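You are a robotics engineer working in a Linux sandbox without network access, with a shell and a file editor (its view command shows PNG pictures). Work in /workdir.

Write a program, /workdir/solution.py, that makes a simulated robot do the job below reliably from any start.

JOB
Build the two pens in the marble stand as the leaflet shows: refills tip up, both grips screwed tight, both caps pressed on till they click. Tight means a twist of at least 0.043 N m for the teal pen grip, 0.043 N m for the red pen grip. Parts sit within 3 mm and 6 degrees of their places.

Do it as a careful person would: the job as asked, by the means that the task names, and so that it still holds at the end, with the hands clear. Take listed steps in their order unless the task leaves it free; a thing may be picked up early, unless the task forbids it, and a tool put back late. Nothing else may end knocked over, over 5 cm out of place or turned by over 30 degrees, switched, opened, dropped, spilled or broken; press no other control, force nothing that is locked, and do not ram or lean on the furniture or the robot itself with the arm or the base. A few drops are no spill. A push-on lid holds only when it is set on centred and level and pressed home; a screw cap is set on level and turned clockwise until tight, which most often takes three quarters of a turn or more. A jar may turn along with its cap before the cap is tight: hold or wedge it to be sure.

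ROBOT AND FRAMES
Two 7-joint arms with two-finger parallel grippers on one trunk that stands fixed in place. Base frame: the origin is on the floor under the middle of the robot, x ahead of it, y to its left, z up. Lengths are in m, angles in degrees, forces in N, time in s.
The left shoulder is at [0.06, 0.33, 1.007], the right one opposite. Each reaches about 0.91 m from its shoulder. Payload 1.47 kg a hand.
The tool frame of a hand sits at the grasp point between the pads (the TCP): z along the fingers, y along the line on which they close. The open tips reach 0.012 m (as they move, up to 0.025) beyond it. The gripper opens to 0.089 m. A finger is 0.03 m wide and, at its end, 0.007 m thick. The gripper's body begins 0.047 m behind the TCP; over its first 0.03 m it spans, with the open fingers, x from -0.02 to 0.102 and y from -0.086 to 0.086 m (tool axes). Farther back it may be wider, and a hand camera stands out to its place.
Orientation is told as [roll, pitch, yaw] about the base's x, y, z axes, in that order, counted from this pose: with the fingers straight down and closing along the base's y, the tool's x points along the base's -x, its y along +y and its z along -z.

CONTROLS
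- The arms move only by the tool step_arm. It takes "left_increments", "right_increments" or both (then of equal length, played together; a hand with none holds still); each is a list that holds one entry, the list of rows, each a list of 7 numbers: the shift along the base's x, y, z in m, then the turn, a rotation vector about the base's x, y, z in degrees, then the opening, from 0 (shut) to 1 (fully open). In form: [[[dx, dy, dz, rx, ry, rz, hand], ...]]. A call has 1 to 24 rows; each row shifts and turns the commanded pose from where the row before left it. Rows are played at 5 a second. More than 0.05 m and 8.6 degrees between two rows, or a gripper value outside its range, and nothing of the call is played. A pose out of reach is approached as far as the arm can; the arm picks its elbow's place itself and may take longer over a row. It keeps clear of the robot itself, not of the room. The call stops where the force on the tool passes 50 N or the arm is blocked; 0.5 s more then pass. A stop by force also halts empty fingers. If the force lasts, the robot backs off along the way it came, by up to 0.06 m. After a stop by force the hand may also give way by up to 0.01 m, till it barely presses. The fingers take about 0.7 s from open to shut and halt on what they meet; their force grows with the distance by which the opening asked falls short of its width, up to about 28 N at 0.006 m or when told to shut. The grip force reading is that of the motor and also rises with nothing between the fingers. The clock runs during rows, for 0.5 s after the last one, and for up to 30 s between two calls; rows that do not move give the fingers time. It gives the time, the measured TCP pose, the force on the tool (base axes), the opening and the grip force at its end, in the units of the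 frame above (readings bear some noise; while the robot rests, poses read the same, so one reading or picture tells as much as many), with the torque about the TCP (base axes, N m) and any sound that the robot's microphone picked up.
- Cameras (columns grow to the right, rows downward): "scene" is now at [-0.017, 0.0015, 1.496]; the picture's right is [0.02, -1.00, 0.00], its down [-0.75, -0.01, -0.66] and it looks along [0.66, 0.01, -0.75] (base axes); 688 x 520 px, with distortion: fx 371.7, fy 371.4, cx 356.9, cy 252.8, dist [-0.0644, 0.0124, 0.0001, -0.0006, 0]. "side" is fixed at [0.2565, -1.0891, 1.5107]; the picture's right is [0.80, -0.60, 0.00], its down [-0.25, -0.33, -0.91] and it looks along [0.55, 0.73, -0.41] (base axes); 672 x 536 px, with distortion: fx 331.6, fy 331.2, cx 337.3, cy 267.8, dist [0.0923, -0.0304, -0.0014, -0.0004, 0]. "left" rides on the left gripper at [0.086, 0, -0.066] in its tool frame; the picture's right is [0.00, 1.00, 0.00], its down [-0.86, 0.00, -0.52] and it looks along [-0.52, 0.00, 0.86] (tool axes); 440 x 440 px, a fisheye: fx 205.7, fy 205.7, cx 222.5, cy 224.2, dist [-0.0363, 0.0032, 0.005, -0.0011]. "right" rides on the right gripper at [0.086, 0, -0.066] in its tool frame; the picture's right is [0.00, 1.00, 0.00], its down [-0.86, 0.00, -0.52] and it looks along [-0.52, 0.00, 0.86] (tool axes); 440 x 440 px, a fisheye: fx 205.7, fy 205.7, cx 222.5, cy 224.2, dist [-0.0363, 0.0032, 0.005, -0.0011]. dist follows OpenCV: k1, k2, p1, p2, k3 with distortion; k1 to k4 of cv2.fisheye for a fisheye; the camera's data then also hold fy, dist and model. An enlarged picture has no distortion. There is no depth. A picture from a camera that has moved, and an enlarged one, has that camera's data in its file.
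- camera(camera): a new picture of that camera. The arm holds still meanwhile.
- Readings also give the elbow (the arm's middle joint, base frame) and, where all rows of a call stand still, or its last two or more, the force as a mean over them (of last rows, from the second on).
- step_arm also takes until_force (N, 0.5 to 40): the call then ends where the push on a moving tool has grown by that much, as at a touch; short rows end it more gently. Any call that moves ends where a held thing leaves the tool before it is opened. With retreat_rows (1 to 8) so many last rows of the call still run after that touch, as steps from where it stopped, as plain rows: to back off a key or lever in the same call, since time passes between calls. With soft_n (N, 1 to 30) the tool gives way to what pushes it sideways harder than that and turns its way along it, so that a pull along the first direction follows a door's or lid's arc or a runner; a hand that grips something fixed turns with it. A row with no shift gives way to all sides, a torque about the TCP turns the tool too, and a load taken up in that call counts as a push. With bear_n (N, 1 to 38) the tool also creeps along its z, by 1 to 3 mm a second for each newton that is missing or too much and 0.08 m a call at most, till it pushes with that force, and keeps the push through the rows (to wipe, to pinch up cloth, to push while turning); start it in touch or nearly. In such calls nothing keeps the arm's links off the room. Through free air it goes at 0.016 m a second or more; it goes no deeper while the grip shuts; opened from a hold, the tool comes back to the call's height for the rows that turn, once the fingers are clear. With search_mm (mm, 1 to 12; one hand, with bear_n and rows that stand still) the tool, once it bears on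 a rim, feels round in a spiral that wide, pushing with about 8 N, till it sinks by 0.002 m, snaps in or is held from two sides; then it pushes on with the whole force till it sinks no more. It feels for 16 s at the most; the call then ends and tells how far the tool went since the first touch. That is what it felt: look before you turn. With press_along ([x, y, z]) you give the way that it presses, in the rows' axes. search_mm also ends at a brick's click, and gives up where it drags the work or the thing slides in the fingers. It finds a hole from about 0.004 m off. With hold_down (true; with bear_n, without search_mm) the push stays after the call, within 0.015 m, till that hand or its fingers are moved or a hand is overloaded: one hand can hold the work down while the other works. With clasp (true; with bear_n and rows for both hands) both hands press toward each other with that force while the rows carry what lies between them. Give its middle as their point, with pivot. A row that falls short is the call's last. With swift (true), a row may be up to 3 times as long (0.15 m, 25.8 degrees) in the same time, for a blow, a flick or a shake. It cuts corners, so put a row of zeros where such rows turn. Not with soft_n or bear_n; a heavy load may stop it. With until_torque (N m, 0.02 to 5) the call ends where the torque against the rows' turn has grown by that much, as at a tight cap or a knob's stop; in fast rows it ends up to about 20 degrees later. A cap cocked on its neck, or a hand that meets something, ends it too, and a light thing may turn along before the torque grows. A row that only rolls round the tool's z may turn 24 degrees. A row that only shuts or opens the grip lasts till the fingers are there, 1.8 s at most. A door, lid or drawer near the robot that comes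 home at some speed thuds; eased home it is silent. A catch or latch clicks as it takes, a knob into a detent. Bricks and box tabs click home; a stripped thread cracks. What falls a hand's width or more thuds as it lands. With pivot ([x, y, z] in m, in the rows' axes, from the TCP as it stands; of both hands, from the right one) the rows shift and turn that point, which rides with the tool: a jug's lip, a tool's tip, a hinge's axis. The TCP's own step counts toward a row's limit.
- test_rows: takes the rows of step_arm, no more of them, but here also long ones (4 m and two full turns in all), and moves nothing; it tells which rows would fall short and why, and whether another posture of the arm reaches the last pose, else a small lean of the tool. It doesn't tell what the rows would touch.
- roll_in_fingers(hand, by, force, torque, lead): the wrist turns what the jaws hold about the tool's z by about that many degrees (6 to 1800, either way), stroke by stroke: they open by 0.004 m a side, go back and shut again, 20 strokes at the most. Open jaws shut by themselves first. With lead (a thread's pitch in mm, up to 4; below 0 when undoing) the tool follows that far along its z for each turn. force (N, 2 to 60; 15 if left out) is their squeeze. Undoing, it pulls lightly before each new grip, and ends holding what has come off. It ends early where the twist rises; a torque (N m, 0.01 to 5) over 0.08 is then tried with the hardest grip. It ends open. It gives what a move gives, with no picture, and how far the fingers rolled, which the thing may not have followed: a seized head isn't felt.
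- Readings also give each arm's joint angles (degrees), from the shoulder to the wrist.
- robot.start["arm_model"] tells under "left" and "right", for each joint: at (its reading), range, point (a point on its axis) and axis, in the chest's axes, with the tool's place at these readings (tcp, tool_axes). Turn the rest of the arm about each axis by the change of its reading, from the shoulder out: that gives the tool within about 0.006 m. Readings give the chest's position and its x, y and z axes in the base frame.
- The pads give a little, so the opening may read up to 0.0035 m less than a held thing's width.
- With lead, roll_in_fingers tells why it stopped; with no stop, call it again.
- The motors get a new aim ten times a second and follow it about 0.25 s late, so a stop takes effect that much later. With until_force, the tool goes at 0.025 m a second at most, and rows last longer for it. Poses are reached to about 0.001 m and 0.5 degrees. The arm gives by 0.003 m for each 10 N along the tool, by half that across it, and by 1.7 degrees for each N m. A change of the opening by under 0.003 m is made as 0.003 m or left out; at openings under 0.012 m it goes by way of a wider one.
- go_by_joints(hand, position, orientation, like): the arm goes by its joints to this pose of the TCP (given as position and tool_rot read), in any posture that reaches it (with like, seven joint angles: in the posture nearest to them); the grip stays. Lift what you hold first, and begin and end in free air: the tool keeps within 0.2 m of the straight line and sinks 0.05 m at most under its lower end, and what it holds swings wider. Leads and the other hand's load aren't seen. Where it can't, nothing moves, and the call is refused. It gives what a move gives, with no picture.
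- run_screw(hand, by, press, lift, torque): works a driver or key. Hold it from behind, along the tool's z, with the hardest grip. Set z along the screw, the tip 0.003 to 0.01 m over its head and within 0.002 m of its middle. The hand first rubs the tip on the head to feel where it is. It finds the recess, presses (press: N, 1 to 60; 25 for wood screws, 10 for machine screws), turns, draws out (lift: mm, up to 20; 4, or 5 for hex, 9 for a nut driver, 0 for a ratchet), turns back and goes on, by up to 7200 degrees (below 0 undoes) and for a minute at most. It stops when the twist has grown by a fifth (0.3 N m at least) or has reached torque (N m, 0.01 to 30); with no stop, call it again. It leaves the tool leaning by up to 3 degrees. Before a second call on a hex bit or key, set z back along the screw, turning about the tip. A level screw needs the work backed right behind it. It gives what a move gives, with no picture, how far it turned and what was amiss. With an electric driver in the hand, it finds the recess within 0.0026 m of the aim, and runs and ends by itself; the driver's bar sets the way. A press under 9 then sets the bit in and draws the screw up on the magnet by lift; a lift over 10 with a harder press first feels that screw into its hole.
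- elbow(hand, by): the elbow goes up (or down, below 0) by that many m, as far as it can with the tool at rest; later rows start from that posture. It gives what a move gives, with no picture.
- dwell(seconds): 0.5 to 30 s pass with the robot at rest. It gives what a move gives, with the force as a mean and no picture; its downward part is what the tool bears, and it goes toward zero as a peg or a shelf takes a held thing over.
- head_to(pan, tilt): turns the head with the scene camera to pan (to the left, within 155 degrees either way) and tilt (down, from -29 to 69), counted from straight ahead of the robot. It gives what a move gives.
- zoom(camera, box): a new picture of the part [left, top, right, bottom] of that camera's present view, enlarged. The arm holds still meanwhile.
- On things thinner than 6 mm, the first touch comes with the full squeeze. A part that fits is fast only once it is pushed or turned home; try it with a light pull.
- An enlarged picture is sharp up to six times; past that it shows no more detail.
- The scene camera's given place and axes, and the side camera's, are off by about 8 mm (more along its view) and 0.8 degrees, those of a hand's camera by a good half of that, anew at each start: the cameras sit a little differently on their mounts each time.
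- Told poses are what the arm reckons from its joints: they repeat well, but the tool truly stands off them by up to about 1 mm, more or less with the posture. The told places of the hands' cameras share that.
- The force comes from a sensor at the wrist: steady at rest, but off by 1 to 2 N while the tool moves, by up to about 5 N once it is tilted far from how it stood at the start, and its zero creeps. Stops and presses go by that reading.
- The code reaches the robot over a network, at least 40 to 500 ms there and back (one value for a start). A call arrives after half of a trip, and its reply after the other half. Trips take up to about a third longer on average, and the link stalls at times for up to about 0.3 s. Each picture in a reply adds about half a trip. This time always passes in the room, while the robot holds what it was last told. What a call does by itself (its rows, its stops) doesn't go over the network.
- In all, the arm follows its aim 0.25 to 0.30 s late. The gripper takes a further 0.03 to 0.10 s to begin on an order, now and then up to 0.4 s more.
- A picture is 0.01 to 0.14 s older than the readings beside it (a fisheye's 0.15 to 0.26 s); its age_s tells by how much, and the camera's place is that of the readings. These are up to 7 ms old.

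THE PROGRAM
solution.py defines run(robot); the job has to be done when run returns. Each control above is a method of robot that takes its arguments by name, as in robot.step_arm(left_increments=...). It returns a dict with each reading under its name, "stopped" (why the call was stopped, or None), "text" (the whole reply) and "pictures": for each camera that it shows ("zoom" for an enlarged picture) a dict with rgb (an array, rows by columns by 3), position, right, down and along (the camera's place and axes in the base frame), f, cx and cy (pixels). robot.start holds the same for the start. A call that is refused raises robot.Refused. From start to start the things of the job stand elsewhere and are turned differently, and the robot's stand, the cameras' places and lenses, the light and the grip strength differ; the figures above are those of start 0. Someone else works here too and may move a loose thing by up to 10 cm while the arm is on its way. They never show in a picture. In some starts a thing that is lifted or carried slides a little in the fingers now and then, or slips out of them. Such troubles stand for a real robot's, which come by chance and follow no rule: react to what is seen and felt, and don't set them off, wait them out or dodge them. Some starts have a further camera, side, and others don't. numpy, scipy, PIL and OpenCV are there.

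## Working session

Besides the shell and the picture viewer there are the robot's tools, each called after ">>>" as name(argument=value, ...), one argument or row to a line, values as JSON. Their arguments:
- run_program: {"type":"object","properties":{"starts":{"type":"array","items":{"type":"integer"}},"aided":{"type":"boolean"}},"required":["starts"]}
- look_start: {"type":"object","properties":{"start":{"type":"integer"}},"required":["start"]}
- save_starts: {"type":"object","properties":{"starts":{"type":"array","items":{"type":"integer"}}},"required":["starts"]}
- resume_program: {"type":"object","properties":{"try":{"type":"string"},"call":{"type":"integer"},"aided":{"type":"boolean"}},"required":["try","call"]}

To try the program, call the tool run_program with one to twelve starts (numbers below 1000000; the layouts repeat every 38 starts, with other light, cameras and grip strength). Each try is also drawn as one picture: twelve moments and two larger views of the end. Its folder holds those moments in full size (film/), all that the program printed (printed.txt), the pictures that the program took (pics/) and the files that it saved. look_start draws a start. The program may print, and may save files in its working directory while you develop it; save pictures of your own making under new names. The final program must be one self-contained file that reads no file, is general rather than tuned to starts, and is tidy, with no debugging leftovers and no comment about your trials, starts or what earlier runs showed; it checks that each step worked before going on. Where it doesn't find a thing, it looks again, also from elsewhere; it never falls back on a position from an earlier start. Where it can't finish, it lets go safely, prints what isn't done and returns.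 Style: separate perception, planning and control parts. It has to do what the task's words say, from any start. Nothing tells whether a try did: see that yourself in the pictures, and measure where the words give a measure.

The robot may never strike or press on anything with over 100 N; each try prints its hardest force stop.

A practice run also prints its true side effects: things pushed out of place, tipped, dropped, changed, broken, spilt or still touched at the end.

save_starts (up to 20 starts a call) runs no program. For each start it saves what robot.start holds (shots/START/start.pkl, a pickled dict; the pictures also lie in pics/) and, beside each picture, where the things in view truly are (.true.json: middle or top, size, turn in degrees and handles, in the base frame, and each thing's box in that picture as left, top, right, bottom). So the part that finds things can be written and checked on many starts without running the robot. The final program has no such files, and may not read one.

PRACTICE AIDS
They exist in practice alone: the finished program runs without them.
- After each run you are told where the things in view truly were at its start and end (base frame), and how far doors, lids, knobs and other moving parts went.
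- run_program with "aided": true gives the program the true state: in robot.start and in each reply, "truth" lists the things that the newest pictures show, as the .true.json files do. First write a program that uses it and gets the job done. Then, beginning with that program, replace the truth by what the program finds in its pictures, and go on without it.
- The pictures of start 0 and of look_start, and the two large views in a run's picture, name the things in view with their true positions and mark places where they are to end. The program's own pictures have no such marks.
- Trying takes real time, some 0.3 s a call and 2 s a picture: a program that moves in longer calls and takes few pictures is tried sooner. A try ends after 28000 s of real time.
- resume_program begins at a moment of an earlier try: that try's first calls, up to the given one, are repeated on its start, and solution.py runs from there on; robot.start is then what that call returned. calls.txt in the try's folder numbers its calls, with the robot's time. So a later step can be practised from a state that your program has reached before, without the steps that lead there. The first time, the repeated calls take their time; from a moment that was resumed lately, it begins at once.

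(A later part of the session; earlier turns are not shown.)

```bash
cd /workdir && cat src/75_workshop.py src/80_job.py
```

```text
# ======================================================================================
# Control: both hands at the table
# ======================================================================================

TABLE_GUESS = 0.74          # only starts the search; the height is measured on the stand
HIGH = 1.12                 # at this height the hands clear everything on the tables


@dataclass
class Load:
    """A part in a hand."""
    hand: Hand
    part: Part
    held: Pose              # its pose in the tool frame
    width: float            # the opening read when it was gripped


class Workshop:
    """Moves the hands about the table, looks at it, and takes things up and puts them down."""

    def __init__(self, robot):
        link = Link(robot)
        self.hands = {side: Hand(link, side) for side in SIDES}
        self.arms = [hand.arm for hand in self.hands.values()]
        self.scene = Scene()
        self.load = None

    def outline(self, hand):
        """Points of what a hand holds, in its tool frame."""
        return [self.load.held(self.load.part.kind.shape.skin)] if self.load and self.load.hand is hand else []

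    def travel(self, hand, goal, opening=None):
        """Goes over the things to a pose; the fingers take a new opening on the way, once aloft."""
        widest = max(hand.asked, opening or 0)
        up, *rest = route(self.scene, hand.arm, hand.aim, goal, widest, self.outline(hand))
        if opening is None or abs(opening - hand.asked) < 0.001:
            return hand.follow([up, *rest])
        hand.follow([up])
        hand.asked = opening
        hand.follow(rest)
        if abs(hand.opening - opening) > 0.002:
            hand.grip(opening)

    def parking(self, hand):
        return in_plane(hand.arm, [0.36, 0.46 * np.sign(hand.arm.shoulder[1]), HIGH], 12)

    def take_over(self, side):
        """Gets the other hand out of the way and gives this one."""
        other = self.hands[SIDES[side == 'left']]
        if other.pose.gap(self.parking(other))[0] > 0.02:
            self.travel(other, self.parking(other))
        return self.hands[side]

    def get_ready(self):
        """Raises both hands and brings the arms into a posture with the elbows up."""
        for hand in self.hands.values():
            hand.move(hand.arm.within_reach(hand.aim.shifted(UP * (HIGH + 0.01 - hand.aim.p[2]))), pace=0.04)
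        waiting = sorted(self.hands.values(), key=lambda hand: abs(hand.pose.p[1]))
        for (x, y), hand in itertools.product(((0.45, 0.30), (0.48, 0.22), (0.42, 0.40)), list(waiting)):
            pose = in_plane(hand.arm, [x, y * np.sign(hand.arm.shoulder[1]), HIGH + 0.01], 15)
            if hand in waiting:
                with contextlib.suppress(Trouble):
                    hand.swing_to(pose, [hand.arm.bearing(pose.p), -20, 0, 115, 0, 70, 0])
                    waiting.remove(hand)
        for hand in waiting:
            hand.move(*traverse(hand.arm, hand.aim, self.parking(hand))[1:], pace=0.04)

    def overhead(self, hand, low, high, table):
        """An overhead view of a stretch of the table, from where the hand is."""
        ys = np.linspace(low[1], high[1], 1 + round((high[1] - low[1]) / 0.3))
        tiles = [hand.look([(x, y, table) for x in (low[0], high[0]) for y in pair], 0.008) for pair in zip(ys[:-1], ys[1:])]
        return overhead_view(tiles, low, high, table)

    def find_stand(self):
        """Looks for the stand with either hand, from several places."""
        for (x, y), hand in itertools.product(((0.50, 0.17), (0.58, 0.25), (0.42, 0.14)), self.hands.values()):
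            pose = hand.arm.within_reach(in_plane(hand.arm, [x, y * np.sign(hand.arm.shoulder[1]), HIGH], 15))
            hand.move(*traverse(hand.arm, hand.aim, pose)[1:], pace=0.04)
            self.scene.stand = find_stand([self.overhead(hand, (0.45, -0.33), (0.95, 0.33), TABLE_GUESS)], TABLE_GUESS)
            if self.scene.stand:
                return
        raise Trouble('the stand was not found')

    def calibrate(self, hand):
        """Finds how a hand's camera sits on its mount, and with that the stand's exact place."""
        scene, fits = self.scene, ([], [])
        hand.correction = Pose(np.zeros(3))
        top = scene.stand.at(STAND_TOP)
        for tilt, roll, back in ((30, 0, 0.02), (18, 55, 0.02), (8, 0, 0.06), (18, -55, 0.02), (45, 0, 0.02)):
            pose = in_plane(hand.arm, top - back * level(hand.arm.bearing(top)), tilt, roll)
            self.travel(hand, aloft(scene, hand.arm, pose, FULL_OPENING))
            view = hand.look([scene.stand(place + STAND_TOP * UP) for place in SOCKET_PLACES.values()], 0.035)
            for found, fit in zip(fits, find_sockets(view, scene.stand)):
                found += [fit] if fit.quality > 0.7 else []
        if min(map(len, fits)) < 3:
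            raise Trouble(f'the {hand.side} camera did not see the sockets')
        correction, (teal, red), scatter = calibrate_camera(fits)
        if scatter > 4 or abs(apart(teal, red) - apart(*SOCKET_PLACES.values())) > 0.002:
            raise Trouble(f'the views of the {hand.side} camera do not agree')
        hand.correction = correction
        scene.stand = upright((teal + red) / 2 - STAND_TOP * UP, heading(teal - red) - 90)

    def close_up(self, place, reach):
        hands = sorted(self.hands.values(), key=lambda hand: apart(hand.pose.p, place))
        return [hand.look(place, reach) for hand in hands]

    def survey(self):
        """Looks over the whole table with both hands; from other places while parts are missing."""
        scene = self.scene
        for x, y, height in ((-0.15, 0.16, 0.32), (-0.07, 0.22, 0.30), (-0.24, 0.13, 0.28)):
            for hand in sorted(self.hands.values(), key=lambda hand: abs(hand.pose.p[1])):
                point = scene.stand([x, y * np.sign(hand.arm.shoulder[1]), height])
                point[1] = np.sign(hand.arm.shoulder[1]) * max(np.sign(hand.arm.shoulder[1]) * point[1], 0.08)
                self.travel(hand, aloft(scene, hand.arm, in_plane(hand.arm, point, 18), hand.asked, self.outline(hand)))
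            low, high = scene.stand.p[:2] + (-0.26, -0.31), scene.stand.p[:2] + (0.17, 0.36)
            views = [self.overhead(hand, low, high, scene.table) for hand in self.hands.values()]
            scene.in_hand = [self.load.part] if self.load else []
            survey(scene, views, self.close_up)
            if all(scene.missing(kind) <= 0 for kind in KINDS):
                return

    def refind(self, hand, part, span):
        pose = refind(hand.look(part.skin, span + 0.006), self.scene, part, span)
        if not pose:
            raise Trouble(f'the {part.kind.name} is not where it was')
        part.pose = pose

    def hover(self, hand, tool, part, opening):
        """The pose above a grasp at which the finger tips clear the part."""
        tips = tool(box_corners(gripper_boxes(opening)[:1]))[:, 2].min()
        return hand.arm.within_reach(tool.shifted(UP * (part.skin[:, 2].max() + 0.012 - tips)), 0.004)

    def take(self, pick):
        """Looks at a part from above and from close by, grips it and lifts it a little."""
        hand, part = self.take_over(pick.side), pick.part
        self.travel(hand, aloft(self.scene, hand.arm, pick.tool, pick.opening), pick.opening)
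        self.refind(hand, part, 0.008)
        hand.follow([climb(hand.arm, self.hover(hand, pick.tool, part, pick.opening), hand.aim)[::-1]])
        self.refind(hand, part, 0.003)
        self.lower_fingers(hand, pick)
        tool = hand.pose
        hand.grip(0)
        if not part.kind.widths[0] - 0.004 < hand.opening < pick.width + 0.002:
            hand.grip(pick.opening)
            raise Trouble(f'the fingers did not close on the {part.kind.name}')
        held = tool.inverse @ part.pose
        self.load = Load(hand, part, held.shifted(-EY * held.at(part.kind.shape.length / 2)[1]), hand.opening)
        self.scene.loose.remove(part)
        hand.move(hand.aim.shifted(0.025 * UP), pace=0.005)
        self.check_load()

    def lower_fingers(self, hand, pick):
        """Brings the open fingers down round a part; round a low one until they touch what it lies on."""
        tool = pick.tool
        above = self.hover(hand, tool, pick.part, pick.opening)
        hand.move(above)
        hand.settle(above, 0.0004)
        tips = tool(box_corners(gripper_boxes(pick.opening)[:1]))[:, 2].min()
        touching = tips - self.scene.support(pick.part.middle) < 0.0025
        met = hand.feel_down(above.p[2] - tool.p[2] - 0.004, 3, pace=0.004)
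        if not met:
            hand.settle(tool.shifted(0.004 * UP), 0.0004)
            met = hand.feel_down(0.008 if touching else 0.004, 3, pace=0.001)
        if met:
            hand.move(hand.aim.shifted(TIP_HEIGHT * UP))
        if hand.pose.p[2] > tool.p[2] + 0.0025:
            raise Trouble(f'the fingers met something beside the {pick.part.kind.name}')

    def check_load(self):
        if self.load.hand.opening < self.load.width - 0.0035:
            name, self.load = self.load.part.kind.name, None
            raise Trouble(f'the {name} slipped out of the fingers')

    def let_go(self, opening):
        """Opens the fingers and gives the part that they held."""
        load, self.load = self.load, None
        load.part.pose = load.hand.pose @ load.held
        load.hand.grip(opening)
        return load.part

    def put_down(self, rest):
        """Sets the load down on the table in a pose."""
        load = self.load
        self.travel(load.hand, (rest @ load.held.inverse).shifted(0.02 * UP))
        self.check_load()
        load.hand.feel_down(0.026, 3)
        self.let_go(load.width + 0.016).pose = rest
        self.scene.loose.append(load.part)

    def inspect(self, hand, colour, low, high):
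        """A slanting view of a stretch of a pen."""
        ends = [self.scene.in_pen(colour, height).p for height in (low, high)]
        self.travel(hand, viewpoint(self.scene, hand.arm, np.mean(ends, axis=0), hand.asked))
        return hand.look(ends, 0.02)


# ======================================================================================
# The job
# ======================================================================================

TIGHT = 0.07                # N m; the twist asked for, and room for the sensor's error
SOCKET_PLAY = 5.0           # how far tightening turns a barrel in its socket
CLIP_TOLERANCE = 2.0


class Job:
    """The leaflet's steps, each checked, and tried again after a fresh look if it goes wrong."""

    def __init__(self, robot):
        self.shop = Workshop(robot)
        self.scene = self.shop.scene
        self.fastened = set()

    def steps_left(self):
        """(what, action, kind, colour) for all that is still to do, in the leaflet's order."""
        fastenings = {GRIPS: ('screwed tight', self.screw), CAPS: ('pressed on', self.press)}
        steps = []
        for kind, colour in itertools.product(KINDS, COLOURS):
            if not self.scene.has(kind, colour):
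                steps.append((f"the {colour} pen's {kind.name} put in place", self.fit, kind, colour))
            if kind in fastenings and (kind, colour) not in self.fastened:
                steps.append((f"the {colour} pen's {kind.name} {fastenings[kind][0]}", fastenings[kind][1], kind, colour))
        return steps

    def prepare(self):
        self.shop.get_ready()
        self.shop.find_stand()
        for side in SIDES:
            self.shop.calibrate(self.shop.take_over(side))

    def work(self):
        self.prepare()
        failures, surveyed = {}, False
        while self.steps_left():
            what, action, kind, colour = self.steps_left()[0]
            try:
                if not surveyed:
                    self.shop.survey()
                    surveyed = True
                action(kind, colour)
            except Trouble as trouble:
                print(f'Trouble with getting {what}: {trouble}.')
                failures[what] = failures.get(what, 0) + 1
                if failures[what] > 4:
                    return
                self.recover()
                surveyed = False

    def recover(self):
        shop = self.shop
        if shop.load:
            with contextlib.suppress(Trouble):
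                shop.check_load()
        for hand in shop.hands.values():
            if not shop.outline(hand) and hand.asked == 0:
                hand.grip(hand.opening + 0.012)

    def finish(self):
        for hand in self.shop.hands.values():
            self.shop.travel(hand, self.shop.parking(hand))

    # ---- putting a part in place ----

    def fit(self, kind, colour):
        shop = self.shop
        if not shop.load:
            shop.take(self.choose(kind, colour))
        hand = shop.load.hand
        for attempt in range(3):
            if self.insert(colour, searching=attempt > 0):
                break
        else:
            raise Trouble('it does not go in')
        part = shop.let_go(kind.widths[1] + 0.012)
        height = self.height_on_pen(hand, kind, colour)
        if height is None or abs(height - kind.seat - kind.travel) > 0.003:
            raise Trouble('it is not seen in its place')
        part.pose = self.scene.in_pen(colour, kind.seat + kind.travel)
        self.scene.pens[colour].append(part)

    def choose(self, kind, colour):
        """The pick of a part for a pen; a part that lies awkwardly is first shifted."""
        shop, parts = self.shop, self.scene.supply(kind, colour)
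        if not parts:
            raise Trouble('the part was not found')
        pick = plan_pick(self.scene, shop.arms, parts, colour)
        shift = None if pick else plan_shift(self.scene, shop.arms, parts, colour)
        if shift:
            shop.take(shift[0])
            shop.put_down(shift[1])
            pick = plan_pick(self.scene, shop.arms, parts, colour)
        if not pick:
            raise Trouble('no hand can get at the part')
        return pick

    def insert(self, colour, searching):
        """Lines the load up with a pen and lowers it; tells whether it went in."""
        shop, scene, load = self.shop, self.scene, self.shop.load
        hand, kind = load.hand, load.part.kind
        placing = plan_placing(scene, hand.arm, load.part, load.held, colour)
        if not placing:
            raise Trouble('the hand cannot bring it to the pen')
        over = scene.in_pen(colour, kind.entry + 0.008) @ upright(np.zeros(3), placing[1])
        tool = over @ load.held.inverse
        forward = unit(np.cross(UP, tool.R[:, 1]))
        shown = tool.shifted(forward * (-0.022 if forward @ ((tool @ CAMERA_MOUNT).p - over.p) > -0.015 else 0.022))
        shop.travel(hand, shown)
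        shop.check_load()

        guess = hand.pose @ load.held
        target = scene.in_pen(colour, min(kind.entry, NECK.z1)).p
        views = [hand.look([guess.p, guess.at(min(kind.shape.length, 0.048)), target], 0.018)]
        if kind.shape.length > 0.05:
            views.append(hand.look([guess.p, guess.at(kind.shape.length)], 0.016))
        pose = find_in_hand(views, kind, views[0].tool @ load.held, scene.solids())
        if not pose:
            raise Trouble('it is not seen in the fingers')
        load.held = views[0].tool.inverse @ pose
        floor = find_pen(views[0], scene, colour, {BARRELS: SOCKET, CAPS: RING}.get(kind, BARREL_TOP), [(kind.shape, pose)])
        if floor is None:
            raise Trouble('the pen is not where it was')

        tool = Pose(floor + (kind.entry + 0.003) * UP, over.R) @ load.held.inverse
        hand.move(tool.shifted(0.004 * UP), tool, pace=0.01)
        hand.settle(tool)

        def height():
            return (hand.pose @ load.held).p[2] - floor[2]

        low = release_height(kind, load.held)
        hand.feel_down(height() - low + 0.002, 3)
        if searching and height() > kind.engaged:
            hand.search_down(0.003)
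            hand.feel_down(height() - low + 0.002, 3)
        shop.check_load()
        return height() < kind.engaged

    def height_on_pen(self, hand, kind, colour):
        low = STAND_TOP - SOCKET_FLOOR if kind is BARRELS else SHOULDER
        return find_on_pen(self.shop.inspect(hand, colour, low, kind.seat + kind.shape.length), self.scene, colour, kind)

    # ---- turning a part on its pen ----

    def reach_for(self, hand, sweep, part, azimuth, opening):
        """Brings the open fingers round the top part of a pen, and gives that part's foot."""
        shop = self.shop
        shop.travel(hand, shop.hover(hand, sweep.tool(part.pose.p, azimuth), part, opening), opening)
        view = hand.look(part.skin, 0.008)
        others = self.scene.solids([part])
        fit = fit_shape([view], part.kind.shape, part.pose, shifts(0.004) + [Freedom(UP, 0, 0.0003)], others)
        if fit.quality < 0.45:
            raise Trouble('the pen is not where it was')
        tool = sweep.tool(fit.pose.p, azimuth)
        above = shop.hover(hand, tool, part, opening)
        hand.move(above)
        if hand.feel_down(above.p[2] - tool.p[2], 4, pace=0.004):
            raise Trouble('the fingers met something on the pen')
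        hand.settle(tool)
        return fit.pose.p

    def clasp(self, hand, kind):
        hand.grip(0)
        if not kind.widths[0] - 0.004 < hand.opening < kind.widths[1] + 0.002:
            raise Trouble(f'the fingers did not close on the {kind.name}')

    def swing_round(self, hand, foot, by, step, **options):
        """Swings the tool round a pen's axis; tells whether something stopped it."""
        angles = np.linspace(0, by, 1 + int(np.ceil(abs(by) / step)))[1:]
        return bool(hand.play([hand.aim.turned(turn(UP * angle), foot) for angle in angles], **options)['stopped'])

    def screw(self, kind, colour):
        """Turns the grip stroke by stroke, until two strokes in a row meet the full twist at once."""
        part = self.scene.pens[colour][-1]
        sweep = plan_sweep(self.scene, self.shop.arms, part, colour)
        hand, opening, step = self.shop.take_over(sweep.side), kind.widths[1] + 0.012, 8 if sweep.tilt else 20
        foot = self.reach_for(hand, sweep, part, sweep.high, opening)
        turned, firm = 0.0, 0
        while True:
            self.clasp(hand, kind)
            hand.play([hand.aim.shifted(-0.001 * UP)])
            if turned > 700:
                firm = firm + 1 if self.swing_round(hand, foot, -30, 3, until_torque=TIGHT) else 0
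            stroke = 30 if firm else sweep.high - sweep.low - (30 if turned > 700 else 0)
            self.swing_round(hand, foot, -stroke, 5 if firm else step)
            turned += sweep.high - sweep.low
            if firm == 2:
                break
            hand.grip(opening)
            if turned > 2400:
                raise Trouble('it does not get tight')
            done = (sweep.high - heading(np.cross(UP, hand.aim.R[:, 1])) + 10) % 360 - 10
            self.swing_round(hand, foot, done, step)
            hand.move(sweep.tool(foot, sweep.high))
            hand.settle(sweep.tool(foot, sweep.high), 0.0004)
        self.swing_round(hand, foot, SOCKET_PLAY, 2.5)
        hand.grip(opening)
        height = self.height_on_pen(hand, kind, colour)
        if height is None or height > kind.seat + 0.0015:
            raise Trouble('it is not down on its seat')
        part.pose = self.scene.in_pen(colour, kind.seat)
        self.fastened.add((kind, colour))

    def clip_error(self, hand, part, colour):
        """How far a cap has to be turned for its clip to face the front."""
        view = self.shop.inspect(hand, colour, SHOULDER, CAPS.seat + CAP.length)
        fit = fit_shape([view], CAP, part.pose, shifts(0.004) + [Freedom(UP, 0, 0.0005)], self.scene.solids([part]))
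        if fit.quality < 0.45:
            raise Trouble('the cap is not seen on the pen')
        return wrap(self.scene.stand.yaw + 180 - find_clip(view, fit.pose, colour))

    def press(self, kind, colour):
        """Turns the loose cap until its clip faces the front, and presses it on till it clicks."""
        part = self.scene.pens[colour][-1]
        sweep = plan_sweep(self.scene, self.shop.arms, part, colour)
        hand, opening = self.shop.take_over(sweep.side), kind.widths[1] + 0.014
        front = self.scene.stand.yaw + 180
        for _ in range(7):
            error = self.clip_error(hand, part, colour)
            if abs(error) < CLIP_TOLERANCE:
                break
            azimuth, by = sweep.stroke_for(front - error, error)
            foot = self.reach_for(hand, sweep, part, azimuth, opening)
            self.clasp(hand, kind)
            self.swing_round(hand, foot, by, 6)
            hand.grip(opening)
        else:
            raise Trouble('the clip does not come to the front')
        self.reach_for(hand, sweep, part, sweep.stroke_for(front, 0)[0], opening)
        self.clasp(hand, kind)
        clicked = self.push(hand, 30)
        hand.grip(opening)
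        height = self.height_on_pen(hand, kind, colour)
        if not clicked or height is None or height > kind.seat + 0.001:
            raise Trouble('it did not click')
        part.pose = self.scene.in_pen(colour, kind.seat)
        self.fastened.add((kind, colour))

    def push(self, hand, limit):
        """Pushes straight down, harder and harder, until a click is heard; tells whether it was."""
        start, zero, clicked = hand.pose, hand.force[2], False
        for _ in range(25):
            drift = (hand.pose.p - start.p) * [1, 1, 0]
            reply = hand.play(hand.cut([hand.aim.shifted(-0.002 * UP - drift)] * 2, 0.001))
            clicked = bool(reply.get('heard'))
            if clicked or reply['stopped'] or hand.force[2] - zero > limit or hand.pose.p[2] < start.p[2] - 0.007:
                break
        hand.play(hand.cut([Pose(np.r_[start.p[:2], hand.pose.p[2]], start.R)] * 2, 0.004))
        return clicked


def run(robot):
    job = Job(robot)
    try:
        job.work()
    except Trouble as trouble:
        print(f'Stopped: {trouble}.')
    with contextlib.suppress(Trouble):
        job.finish()
    for what, *_ in job.steps_left():
        print(f'Not done: {what}.')
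```

```bash
cd /workdir && cat dev/hooks.py dev/build.sh dev/devlib.py dev/p1.py; cat truthlib.py
```

```text
# ---- development hooks (never part of the final file) ----
import pickle, time, traceback, builtins
DEV={'n':0,'truth':{},'calls':0,'clock':0,'fits':[]}
_log=open('log.txt','w')
def log(*a):
    builtins.print('[%d %.0f]'%(DEV['calls'],DEV['clock']),*a,file=_log,flush=True)
def print(*a):
    builtins.print('[%d]'%DEV['calls'],*a); log('!!!',*a)
def mm(v): return (np.asarray(v)*1000).round(1).tolist()
def _shape_name(shape):
    return next((k for k,v in globals().items() if v is shape and k.isupper()),'shape')
_fit_shape=fit_shape
def fit_shape(views,shape,guess,freedoms,solids=(),colour=None):
    fit=_fit_shape(views,shape,guess,freedoms,solids,colour)
    DEV['n']+=1
    tags=[getattr(v,'tag','o') for v in views]
    log('  fit%d'%DEV['n'],_shape_name(shape),'q%.2f'%fit.quality,mm(fit.pose.p),'d',mm(fit.pose.p-guess.p),'ax',np.degrees(fit.pose.axis).round(1).tolist(),'yaw %.1f'%fit.pose.yaw,tags)
    P=lambda p:(p.p,p.R)
    DEV['fits'].append(dict(n=DEV['n'],tags=tags,shape=_shape_name(shape),guess=P(guess),pose=P(fit.pose),q=fit.quality,colour=colour,
        free=[(f.direction,f.span,f.sigma,f.pivot) for f in freedoms],solids=[(_shape_name(s),P(p)) for s,p in solids]))
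    return fit
_look=Hand.look
def _look2(self,points,margin=0.012):
    v=_look(self,points,margin); v.tag=DEV['calls']
    DEV.setdefault('views',{})[v.tag]=dict(f=v.f,c=v.centre,cp=v.camera.p,cR=v.camera.R,tp=v.tool.p,tR=v.tool.R,op=v.opening,side=self.side,truth=DEV['truth'])
    return v
Hand.look=_look2
_call=Link.call
def _call2(self,control,**a):
    DEV['calls']+=1
    try: r=_call(self,control,**a)
    except Trouble as e: log('   refused',str(e)[:200]); raise
    DEV['clock']=r.get('clock',DEV['clock'])
    if r.get('truth'): DEV['truth']=r['truth']
    extra={k:v for k,v in r.items() if k not in('text','pictures','truth','clock','taken') and not k.startswith(('left','right','chest','head','stopped in')) and v}
    if 'stopped' in extra: extra['stopped']=extra['stopped'][:110]
    if control!='zoom':
        s='left' if ('left_increments' in a or a.get('hand')=='left') else 'right'
        log('   .',s[0],control if control!='step_arm' else len(a[s+'_increments'][0]),{k:v for k,v in a.items() if 'incr' not in k and k not in('like','position','orientation','hand')} or '',mm(r[s+'_position']),'F',r[s+'_contact_force'],'T',r[s+'_torque'],'op',r[s+'_opening'],'q',[round(q) for q in r[s+'_joint angles']],extra or '')
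    return r
Link.call=_call2
def _traced(owner,name,after=None):
    f=getattr(owner,name) if owner else globals()[name]
    def g(*a,**k):
        if owner: log('>>',name,*[x if isinstance(x,str) else getattr(x,'name',None) or getattr(x,'side','') for x in a[1:]])
        r=f(*a,**k)
        if after: log('<<',name,after(r,*a))
        return r
    if owner: setattr(owner,name,g)
    else: globals()[name]=g
def _true(word): return [(t['name'],mm(t['centre']),t.get('yaw'),t.get('tilt')) for t in DEV['truth'] if word in t['name'] and 'rack' not in t['name']]
def _parts(scene): return '\n'+'\n'.join('      %s %s %s ax %s'%(p.colour,p.kind.name,mm(p.middle),p.pose.axis.round(2)) for p in scene.loose)+'\n      '+str([(n,mm(p.p),round(p.yaw,1)) for n in('stand','leaflet','rack','board') for p in[getattr(scene,n)] if p])
for _n in ('fit','screw','press','insert','recover','reach_for'): _traced(Job,_n)
for _n in ('take','put_down','inspect'): _traced(Workshop,_n)
_traced(Workshop,'calibrate',lambda r,s,h:(mm(h.correction.p),turn_vector(h.correction.R).round(2).tolist(),mm(s.scene.stand.p),round(s.scene.stand.yaw,2)))
_traced(None,'calibrate_camera',lambda r,*a:(mm(r[1]),round(r[2],2),list(map(len,a[0]))))
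_traced(None,'survey',lambda r,scene,*a:_parts(scene))
_traced(None,'plan_pick',lambda r,*a:r and (r.side,'tilt',round(angle_between(r.held.axis,-UP)),'held',mm(r.held.p),'gap',r.gap,'az',round(heading(r.tool.R[:,0]))))
_traced(None,'plan_sweep',lambda r,*a:(r.side,r.tilt,round(r.low),round(r.high)))
_traced(None,'refind',lambda r,v,s,part,span:(r and mm(r.at(part.kind.shape.length/2)),sorted(_true(part.kind.name),key=lambda t:np.linalg.norm(np.array(t[1])/1000-part.middle))[:1]))
_traced(None,'find_in_hand',lambda r,v,kind,g,s:(r and mm(r.at(kind.shape.length/2)),'guess',mm(g.at(kind.shape.length/2)),sorted(_true(kind.name),key=lambda t:np.linalg.norm(np.array(t[1])/1000-g.p))[:1]))
_traced(None,'find_on_pen',lambda r,v,s,c,kind:(r and round((r-kind.seat)*1000,2),[t for t in _true(kind.name)+(_true('barrel') if kind is GRIPS else []) if apart(np.array(t[1])/1000,s.in_pen(c,0).p)<.02]))
_traced(None,'find_clip',lambda r,v,cap,c:(round(r,1),_true(c+' pen cap')))
_run=run
def run(robot):
    try: _run(robot)
    except Exception:
        log(traceback.format_exc()); builtins.print(traceback.format_exc()[-900:])
    pickle.dump(dict(views=DEV.get('views'),fits=DEV['fits']),open('dev.pkl','wb'))
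    builtins.print('clock',DEV['clock'],'calls',DEV['calls'])
#!/bin/bash
# build.sh final | build.sh dev [extra files]
cd /workdir
if [ "$1" = final ]; then cat src/*.py > solution.py; else shift; cat src/*.py dev/hooks.py "$@" > solution.py; fi
python3 -m py_compile solution.py
import glob,pickle,sys
src=''.join(open(f).read() for f in sorted(glob.glob('/workdir/src/*.py')))
exec(compile(src,'all_src','exec'),globals())
def overlay(view,fit,shape,solids=(),scale=1,gamma=0.7,text=None):
    im=(255*(view.rgb/255)**gamma).astype('u1')
    im=cv2.resize(im,None,fx=scale,fy=scale)
    pts,n=visible_edges(view,shape,fit.pose,solids)
    if len(pts):
        px,found=match_edges(view,pts,n,2.0)
        for u,f in zip((view.project(pts)+.5)*scale-.5,found): cv2.circle(im,(int(round(u[0])),int(round(u[1]))),0 if scale==1 else 1,(0,255,0) if f else (255,0,255),-1)
    cv2.putText(im,text or '%.2f'%fit.quality,(5,15),0,0.5,(255,255,0))
    return im
def sheet(ims,cols=3,out='/workdir/pics/m.png'):
    h=max(i.shape[0] for i in ims); w=max(i.shape[1] for i in ims)
    W=np.zeros((h*(-(-len(ims)//cols)),w*cols,3),'u1')
    for k,i in enumerate(ims): W[k//cols*h:k//cols*h+i.shape[0],k%cols*w:k%cols*w+i.shape[1]]=i
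    cv2.imwrite(out,W[...,::-1])
def xview(e,corr=None):
    pic=e['pic']; h=e['h']
    tool=Pose(np.array(e['read'][h+'_position']),axes_from_told(e['read'][h+'_tool_rot']))
    U,_,V=np.linalg.svd(np.array([pic['right'],pic['down'],pic['along']]).T)
    cam=Pose(np.array(pic['position']),U@V).toward(tool@CAMERA_MOUNT,0.5)
    return View(pic,cam if corr is None else cam@corr,tool,e['read'][h+'_opening'])
def load_survey(d):
    o=pickle.load(open(d+'/survey.pkl','rb')); V={'left':[],'right':[]}
    for e in o['views']:
        V[e['side']].append(View(e['rgb'],e['f'],e['c'],Pose(e['cp'],e['cR']),Pose(e['tp'],e['tR']),e['op']))
    return V,list(o['truth'].values())
import os,re
from PIL import Image
def run_views(d):
    d=d if d.startswith('/') else '/workdir/runs/'+d
    ps=sorted(glob.glob(d+'/pics/*_zoom.png'),key=lambda f:int(os.path.basename(f).split('_')[0])); vs=sorted(glob.glob(d+'/view*.npz'),key=lambda f:int(re.findall(r'\d+',os.path.basename(f))[0]))
    ps=ps[len(ps)-len(vs):]; out={}
    for p,f in zip(ps,vs):
        e=np.load(f); v=View(np.array(Image.open(p).convert('RGB')),float(e['f']),e['c'],Pose(e['cp'],e['cR']),Pose(e['tp'],e['tR']),float(e['op']))
        v.tag=int(re.findall(r'\d+',os.path.basename(f))[0]); v.pic=int(os.path.basename(p).split('_')[0]); v.side=str(e['side']); out[v.tag]=v
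    return out
exec(open('/workdir/dev/devlib.py').read())
sys.path.insert(0,'/workdir')
from truthlib import *
import time
STANDS={0:(.67,.035),1:(.67,.035),4:(.77,-.065),6:(.77,-.015),13:(.67,.035),23:(.72,-.015),29:(.77,-.015)}
def truth_scene(T,s=None):
    sc=Scene(); g=lambda n:[t for t in T if n in t['name']]
    S=g('marble'); sc.stand=upright([*(S[0]['centre'][:2] if S else STANDS[s]),.74])
    for t in g('barrel rack'): sc.rack=upright([*t['centre'][:2],.74],t['yaw']+90)
    for t in g('peg board'): sc.board=upright([*t['centre'][:2],.74],t['yaw']+90)
    L=[t for t in g('leaflet') if abs(t['centre'][1]-sc.stand.p[1])<.15]
    for t in L: sc.leaflet=upright([*t['centre'][:2],.74],wrap(t['yaw']+90,180))@upright([-.0965,0,0])
    if not L: sc.leaflet=sc.stand@upright([.08,.02,0])
    if sc.rack:
        for k,cols in((BARRELS,('red','teal')),(REFILLS,(None,None)),(GRIPS,('teal','red'))):
            for c,y in zip(cols,RACK_COLUMNS): sc.loose.append(Part(k,c,sc.rack@upright([k.slot[0],y,k.slot[1]])))
    for t in g('brass ring'): sc.loose.append(Part(RINGS,None,upright(np.array(t['centre'])-UP*.004)))
    for t in g('pen cap'):
        c=np.array(t['centre'],float); tl=np.radians(t['tilt']); ax=level(t['yaw']-90)*np.sin(tl)+UP*np.cos(tl)
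        if t['tilt']==90: c[2]=.7485 if c[2]<.755 else .7605
        sc.loose.append(Part(CAPS,t['name'].split()[0],lying(c-ax*.024,ax)))
    return sc
if __name__=='__main__':
  for s in map(int,sys.argv[1:]) if sys.argv[1:] else range(38):
    sc=truth_scene(things(s),s); st=start(s); arms=[ArmModel(st,x) for x in SIDES]; A=dict(zip(SIDES,arms))
    o='%2d'%s; t0=time.time()
    for k in KINDS:
        o+=' |'
        for c in COLOURS:
            sup=sc.supply(k,c)
            if not sup: o+=' ---'; sc.pens[c].append(Part(k,c,sc.in_pen(c,k.seat))); continue
            pk=plan_pick(sc,arms,sup,c)
            if pk:
                tilt=angle_between(pk.held.axis,-UP); o+=' %s%d'%(pk.side[0],round(tilt))
                cost=A[pk.side].strain(pk.tool)+plan_placing(sc,A[pk.side],pk.part,pk.held,c)[0]
                if cost>3: o+='(%.0f)'%cost
            else:
                sh=plan_shift(sc,arms,sup,c); o+=' NONE' if not sh else ' shift(%s w%d gap%.1f to %s)'%(sh[0].side[0],sh[0].width*1000,sh[0].gap*1000,(sh[1].p[:2]*1000).round())
            part=pk.part if pk else sup[0]
            sc.loose.remove(part); part.pose=sc.in_pen(c,k.seat); sc.pens[c].append(part)
            if k in(GRIPS,CAPS):
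                try: w=plan_sweep(sc,arms,part,c); o+='[%s%d:%d]'%(w.side[0],w.tilt,w.high-w.low)
                except Trouble: o+='[NONE]'
    print(o,'%.0fs'%(time.time()-t0),flush=True)
import json,pickle,glob
import numpy as np
def things(s):
    th={}
    for f in glob.glob(f'/workdir/shots/{s}/pics/*.true.json'):
        for t in json.load(open(f))['things']:
            th[(t['name'],tuple(t['centre']))]=t
    return list(th.values())
def start(s):
    return pickle.load(open(f'/workdir/shots/{s}/start.pkl','rb'))
```

```bash
cd /workdir && ls runs/025_start40 runs/025_start40/pics | head -30; ls runs/025_start40/pics | wc -l; grep -v '   \. \|  fit' runs/025_start40/log.txt | cut -c1-260 | head -150
```

```text
runs/025_start40:
calls.txt
dev.pkl
film
film.png
log.txt
pics
printed.txt
solution.py

runs/025_start40/pics:
000_left.json
000_left.png
000_right.json
000_right.png
000_scene.json
000_scene.png
000_side.json
000_side.png
008_zoom.json
008_zoom.png
009_zoom.json
009_zoom.png
013_zoom.json
013_zoom.png
015_zoom.json
015_zoom.png
018_zoom.json
018_zoom.png
020_zoom.json
242
[8 18] >> calibrate left
[18 41] << calibrate_camera ([[670.2, 30.0, 779.1], [669.9, -60.3, 779.1]], 1.22, [5, 5])
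[18 41] << calibrate ([-2.6, -2.9, 3.8], [0.37, -0.28, -0.41], [670.0, -15.2, 739.1], -0.14)
[20 49] >> calibrate right
[32 76] << calibrate_camera ([[670.1, 30.0, 780.3], [669.6, -60.4, 780.3]], 1.21, [5, 5])
[32 76] << calibrate ([-0.3, -0.5, -0.8], [-0.12, -0.11, 0.44], [669.8, -15.2, 740.3], -0.32)
[48 85] << survey 
      red barrel [612.1, 231.9, 794.3] ax [0. 0. 1.]
      teal barrel [629.1, 182.8, 794.3] ax [0. 0. 1.]
      None refill [560.1, 213.9, 809.3] ax [0. 0. 1.]
      None refill [577.1, 164.8, 809.3] ax [0. 0. 1.]
      teal grip [508.2, 195.9, 780.3] ax [0. 0. 1.]
      red grip [525.2, 146.8, 780.3] ax [0. 0. 1.]
      teal cap [601.2, 39.0, 753.0] ax [ 0.2  -0.98 -0.03]
      red cap [478.6, 35.9, 753.5] ax [ 0.42 -0.91 -0.02]
      None ring [542.9, -106.3, 744.3] ax [0. 0. 1.]
      None ring [463.3, -202.7, 744.3] ax [0. 0. 1.]
      [('stand', [669.8, -15.2, 740.3], -0.3), ('leaflet', [784.6, 59.3, 740.3], 8.6), ('rack', [568.6, 189.4, 740.3], 19.1), ('board', [620.1, -200.4, 740.3], -0.2)]
[48 85] >> fit barrel teal
[48 85] << plan_pick ('right', 'tilt', 22, 'held', [-36.5, 0.0, 89.0], 'gap', 0.007, 'az', 19)
[48 85] >> take right
[51 109] << refind ([627.8, 183.5, 794.3], [('teal pen barrel', [628.0, 183.0, 794.0], -71.0, 0)])
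[53 112] << refind ([627.7, 183.3, 794.5], [('teal pen barrel', [628.0, 183.0, 794.0], -71.0, 0)])
[64 131] >> insert teal
[67 137] << find_in_hand ([659.4, 12.2, 836.8], 'guess', [659.4, 12.2, 836.8], [('teal pen barrel', [660.0, 12.0, 836.0], -30.0, 1)])
[74 154] >> inspect right teal  
[76 158] << find_on_pen (np.float64(-0.37), [('teal pen barrel', [670.0, 30.0, 796.0], -30.0, 0)])
[76 158] >> fit barrel red
[76 158] << plan_pick ('left', 'tilt', 14, 'held', [-24.4, 0.0, 91.9], 'gap', 0.007, 'az', 19)
[76 158] >> take left
[80 171] << refind ([611.0, 232.7, 794.2], [('red pen barrel', [611.0, 232.0, 794.0], -71.0, 0)])
[83 175] << refind ([610.9, 232.9, 794.0], [('red pen barrel', [611.0, 232.0, 794.0], -71.0, 0)])
[100 203] >> insert red
[104 212] << find_in_hand ([658.0, -39.9, 835.7], 'guess', [658.1, -40.4, 836.7], [('red pen barrel', [658.0, -40.0, 836.0], -151.0, 0)])
[112 227] >> insert red
[115 231] << find_in_hand ([658.0, -40.6, 836.3], 'guess', [658.0, -40.7, 836.3], [('red pen barrel', [658.0, -41.0, 837.0], -150.0, 1)])
[126 253] >> inspect left red  
[128 257] << find_on_pen (np.float64(-0.4), [('red pen barrel', [670.0, -60.0, 796.0], -150.0, 0)])
[128 257] >> fit ring teal
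[128 257] << plan_pick ('left', 'tilt', 14, 'held', [-8.6, 0.0, 28.4], 'gap', 0.007, 'az', -48)
[128 257] >> take left
[130 261] << refind ([463.0, -204.0, 744.2], [('brass ring', [463.0, -203.0, 744.0], -42.0, 0)])
[132 264] << refind ([463.5, -203.7, 743.8], [('brass ring', [463.0, -203.0, 744.0], -42.0, 0)])
[141 281] >> insert teal
[143 286] << find_in_hand ([650.9, 41.1, 856.4], 'guess', [651.0, 40.6, 856.5], [('brass ring', [650.0, 41.0, 856.0], -22.0, 0)])
[152 302] >> inspect left teal  
[154 305] << find_on_pen (np.float64(-0.82), [('brass ring', [669.0, 30.0, 840.0], -22.0, 0)])
[154 305] >> fit ring red
[154 305] << plan_pick ('left', 'tilt', 14, 'held', [-8.6, 0.0, 28.4], 'gap', 0.007, 'az', -48)
[154 305] >> take left
[156 309] << refind ([542.9, -106.6, 744.1], [('brass ring', [543.0, -106.0, 744.0], -178.0, 0)])
[158 312] << refind ([543.1, -106.3, 743.6], [('brass ring', [543.0, -106.0, 744.0], -178.0, 0)])
[174 338] >> insert red
[176 343] << find_in_hand ([650.1, -49.2, 857.1], 'guess', [650.0, -49.6, 857.1], [('brass ring', [650.0, -49.0, 857.0], -161.0, 0)])
[185 359] >> inspect left red  
[187 362] << find_on_pen (np.float64(-0.8), [('brass ring', [670.0, -60.0, 840.0], -161.0, 0)])
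[187 362] >> fit refill teal
[187 362] << plan_pick ('right', 'tilt', 22, 'held', [-44.4, 0.0, 108.1], 'gap', 0.007, 'az', 43)
[187 362] >> take right
[192 378] << refind ([575.9, 165.4, 809.4], [('pen refill', [576.0, 165.0, 809.0], -71.0, 0)])
[195 382] << refind ([576.1, 165.5, 809.4], [('pen refill', [576.0, 165.0, 809.0], -71.0, 0)])
[200 394] >> insert teal
[203 398] << find_in_hand ([651.3, 18.0, 915.4], 'guess', [651.6, 18.2, 915.4], [('pen refill', [651.0, 18.0, 915.0], -79.0, 0)])
[213 424] >> inspect right teal  
[215 427] << find_on_pen (np.float64(-0.66), [('pen refill', [670.0, 31.0, 816.0], -74.0, 0)])
[215 427] >> fit refill red
[215 427] << plan_pick ('right', 'tilt', 22, 'held', [-44.4, 0.0, 108.1], 'gap', 0.007, 'az', 43)
[215 427] >> take right
[219 434] << refind ([558.7, 214.6, 809.4], [('pen refill', [559.0, 214.0, 809.0], -71.0, 0)])
[221 436] << refind ([558.9, 214.5, 809.4], [('pen refill', [559.0, 214.0, 809.0], -71.0, 0)])
[235 460] >> insert red
[238 466] << find_in_hand ([648.5, -68.7, 915.4], 'guess', [649.0, -68.0, 915.4], [('pen refill', [649.0, -68.0, 915.0], -90.0, 0)])
[242 483] >> inspect right red  
[244 486] << find_on_pen (np.float64(0.57), [('pen refill', [671.0, -61.0, 816.0], -84.0, 0)])
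[244 486] >> fit grip teal
[244 486] << plan_pick ('right', 'tilt', 22, 'held', [-15.5, 0.0, 37.0], 'gap', 0.007, 'az', 55)
[244 486] >> take right
[246 490] << refind ([506.8, 196.3, 780.4], [('teal pen grip', [507.0, 196.0, 780.0], -71.0, 0)])
[248 493] << refind ([506.9, 196.3, 780.6], [('teal pen grip', [507.0, 196.0, 780.0], -71.0, 0)])
[265 521] >> insert teal
[267 525] << find_in_hand ([650.4, 21.7, 906.0], 'guess', [650.7, 21.3, 905.9], [('teal pen grip', [650.0, 21.0, 905.0], -100.0, 1)])
[271 537] >> inspect right teal  
[273 540] << find_on_pen (np.float64(1.24), [('teal pen grip', [670.0, 30.0, 859.0], -100.0, 0), ('teal pen barrel', [670.0, 30.0, 796.0], -30.0, 0)])
[273 540] >> screw grip teal
[273 540] << plan_sweep ('left', 0, -146, 94)
[274 547] >> reach_for left left   
[349 685] >> inspect left teal  
[351 690] << find_on_pen (np.float64(-0.12), [('teal pen grip', [670.0, 30.0, 856.0], -102.0, 0), ('teal pen barrel', [670.0, 30.0, 796.0], -32.0, 0)])
[351 690] >> fit grip red
[351 690] << plan_pick ('right', 'tilt', 22, 'held', [-15.5, 0.0, 37.0], 'gap', 0.007, 'az', 31)
[351 690] >> take right
[356 705] << refind ([523.9, 147.0, 780.4], [('red pen grip', [524.0, 147.0, 780.0], -71.0, 0)])
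[358 708] << refind ([524.3, 147.2, 780.6], [('red pen grip', [524.0, 147.0, 780.0], -71.0, 0)])
[369 727] >> insert red
[371 732] << find_in_hand ([648.6, -66.9, 907.0], 'guess', [648.9, -67.3, 907.0], [('red pen grip', [649.0, -67.0, 906.0], -81.0, 0)])
[375 744] >> inspect right red  
[377 747] << find_on_pen (np.float64(1.29), [('red pen grip', [670.0, -60.0, 859.0], -81.0, 0), ('red pen barrel', [670.0, -60.0, 796.0], -150.0, 0)])
[377 747] >> screw grip red
[377 747] << plan_sweep ('right', 0, -96, 144)
[377 747] >> reach_for right right   
[438 868] >> inspect right red  
[441 874] << find_on_pen (np.float64(-0.1), [('red pen grip', [670.0, -60.0, 856.0], -82.0, 0), ('red pen barrel', [670.0, -60.0, 796.0], -150.0, 0)])
[441 874] >> fit cap teal
[441 874] << plan_pick ('left', 'tilt', 90, 'held', [-2.0, 0.0, 17.8], 'gap', 0.0045, 'az', -78)
[441 874] >> take left
[445 889] << refind ([600.5, 39.7, 753.1], [('teal pen cap', [600.0, 43.0, 748.0], -169.0, 90)])
[447 892] << refind ([601.9, 36.5, 753.1], [('teal pen cap', [600.0, 43.0, 748.0], -169.0, 90)])
[453 904] >> insert teal
[456 913] << find_in_hand ([696.1, 13.9, 905.3], 'guess', [689.1, 17.7, 911.6], [('teal pen cap', [694.0, 14.0, 905.0], 174.0, 179)])
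[464 926] >> insert teal
[468 938] << find_in_hand ([689.9, 17.4, 912.4], 'guess', [688.9, 17.9, 913.0], [('teal pen cap', [687.0, 18.0, 912.0], 175.0, 174)])
[479 956] >> insert teal
[482 967] << find_in_hand ([689.0, 18.0, 910.9], 'guess', [688.7, 18.1, 910.9], [('teal pen cap', [686.0, 19.0, 911.0], 173.0, 174)])
[486 991] !!! Trouble with getting the teal pen's cap put in place: it does not go in.
[486 991] >> recover
[498 1005] << survey 
      red cap [478.4, 35.8, 752.7] ax [ 0.43 -0.9  -0.02]
      [('stand', [669.8, -15.2, 740.3], -0.3), ('leaflet', [784.4, 59.2, 740.3], 8.6), ('rack', [578.3, 188.5, 740.3], 18.8), ('board', [620.0, -200.5, 740.3], -0.2)]
[498 1005] >> fit cap teal
[498 1005] >> insert teal
[501 1024] << find_in_hand ([688.7, 18.1, 910.6], 'guess', [688.6, 18.2, 910.6], [('teal pen cap', [685.0, 19.0, 911.0], 172.0, 173)])
[509 1039] >> insert teal
[512 1049] << find_in_hand ([688.2, 18.9, 910.9], 'guess', [688.1, 19.0, 910.8], [('teal pen cap', [685.0, 20.0, 911.0], 172.0, 174)])
[522 1082] >> insert teal
[526 1093] << find_in_hand ([689.0, 18.6, 911.3], 'guess', [689.0, 18.6, 911.2], [('teal pen cap', [686.0, 19.0, 912.0], 172.0, 173)])
[536 1126] !!! Trouble with getting the teal pen's cap put in place: it does not go in.
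[536 1126] >> recover
[547 1135] << survey 
      red cap [478.5, 35.7, 753.0] ax [ 0.43 -0.9  -0.02]
      [('stand', [669.8, -15.2, 740.3], -0.3), ('leaflet', [784.5, 58.7, 740.3], 8.6), ('rack', [580.2, 188.9, 740.3], 18.1), ('board', [619.9, -200.6, 740.3], -0.2)]
[547 1135] >> fit cap teal
[547 1135] >> insert teal
[550 1155] << find_in_hand ([689.1, 18.7, 911.8], 'guess', [689.0, 18.7, 911.7], [('teal pen cap', [685.0, 19.0, 912.0], 172.0, 174)])
[552 1160] >> insert teal
[555 1170] << find_in_hand ([688.7, 17.9, 911.3], 'guess', [688.7, 17.9, 911.2], [('teal pen cap', [685.0, 19.0, 912.0], 171.0, 174)])
[565 1203] >> insert teal
[569 1216] << find_in_hand ([688.3, 18.6, 911.3], 'guess', [688.3, 18.6, 911.2], [('teal pen cap', [685.0, 19.0, 911.0], 171.0, 174)])
[579 1249] !!! Trouble with getting the teal pen's cap put in place: it does not go in.
[579 1249] >> recover
[590 1259] << survey 
      red cap [478.4, 35.7, 752.6] ax [ 0.43 -0.9  -0.02]
      [('stand', [669.8, -15.2, 740.3], -0.3), ('leaflet', [784.5, 59.1, 740.3], 8.6), ('rack', [580.1, 189.1, 740.3], 18.1), ('board', [620.1, -200.6, 740.3], -0.2)]
[590 1259] >> fit cap teal
[590 1259] >> insert teal
[593 1278] << find_in_hand ([688.6, 18.6, 911.6], 'guess', [688.6, 18.6, 911.6], [('teal pen cap', [685.0, 19.0, 912.0], 171.0, 172)])
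[601 1292] >> insert teal
[604 1301] << find_in_hand ([688.8, 18.2, 910.8], 'guess', [688.8, 18.2, 910.8], [('teal pen cap', [685.0, 19.0, 911.0], 171.0, 174)])
[610 1329] >> insert teal
[614 1340] << find_in_hand ([689.0, 18.1, 911.6], 'guess', [689.0, 18.2, 911.5], [('teal pen cap', [685.0, 19.0, 912.0], 170.0, 173)])
[618 1364] !!! Trouble with getting the teal pen's cap put in place: it does not go in.
```

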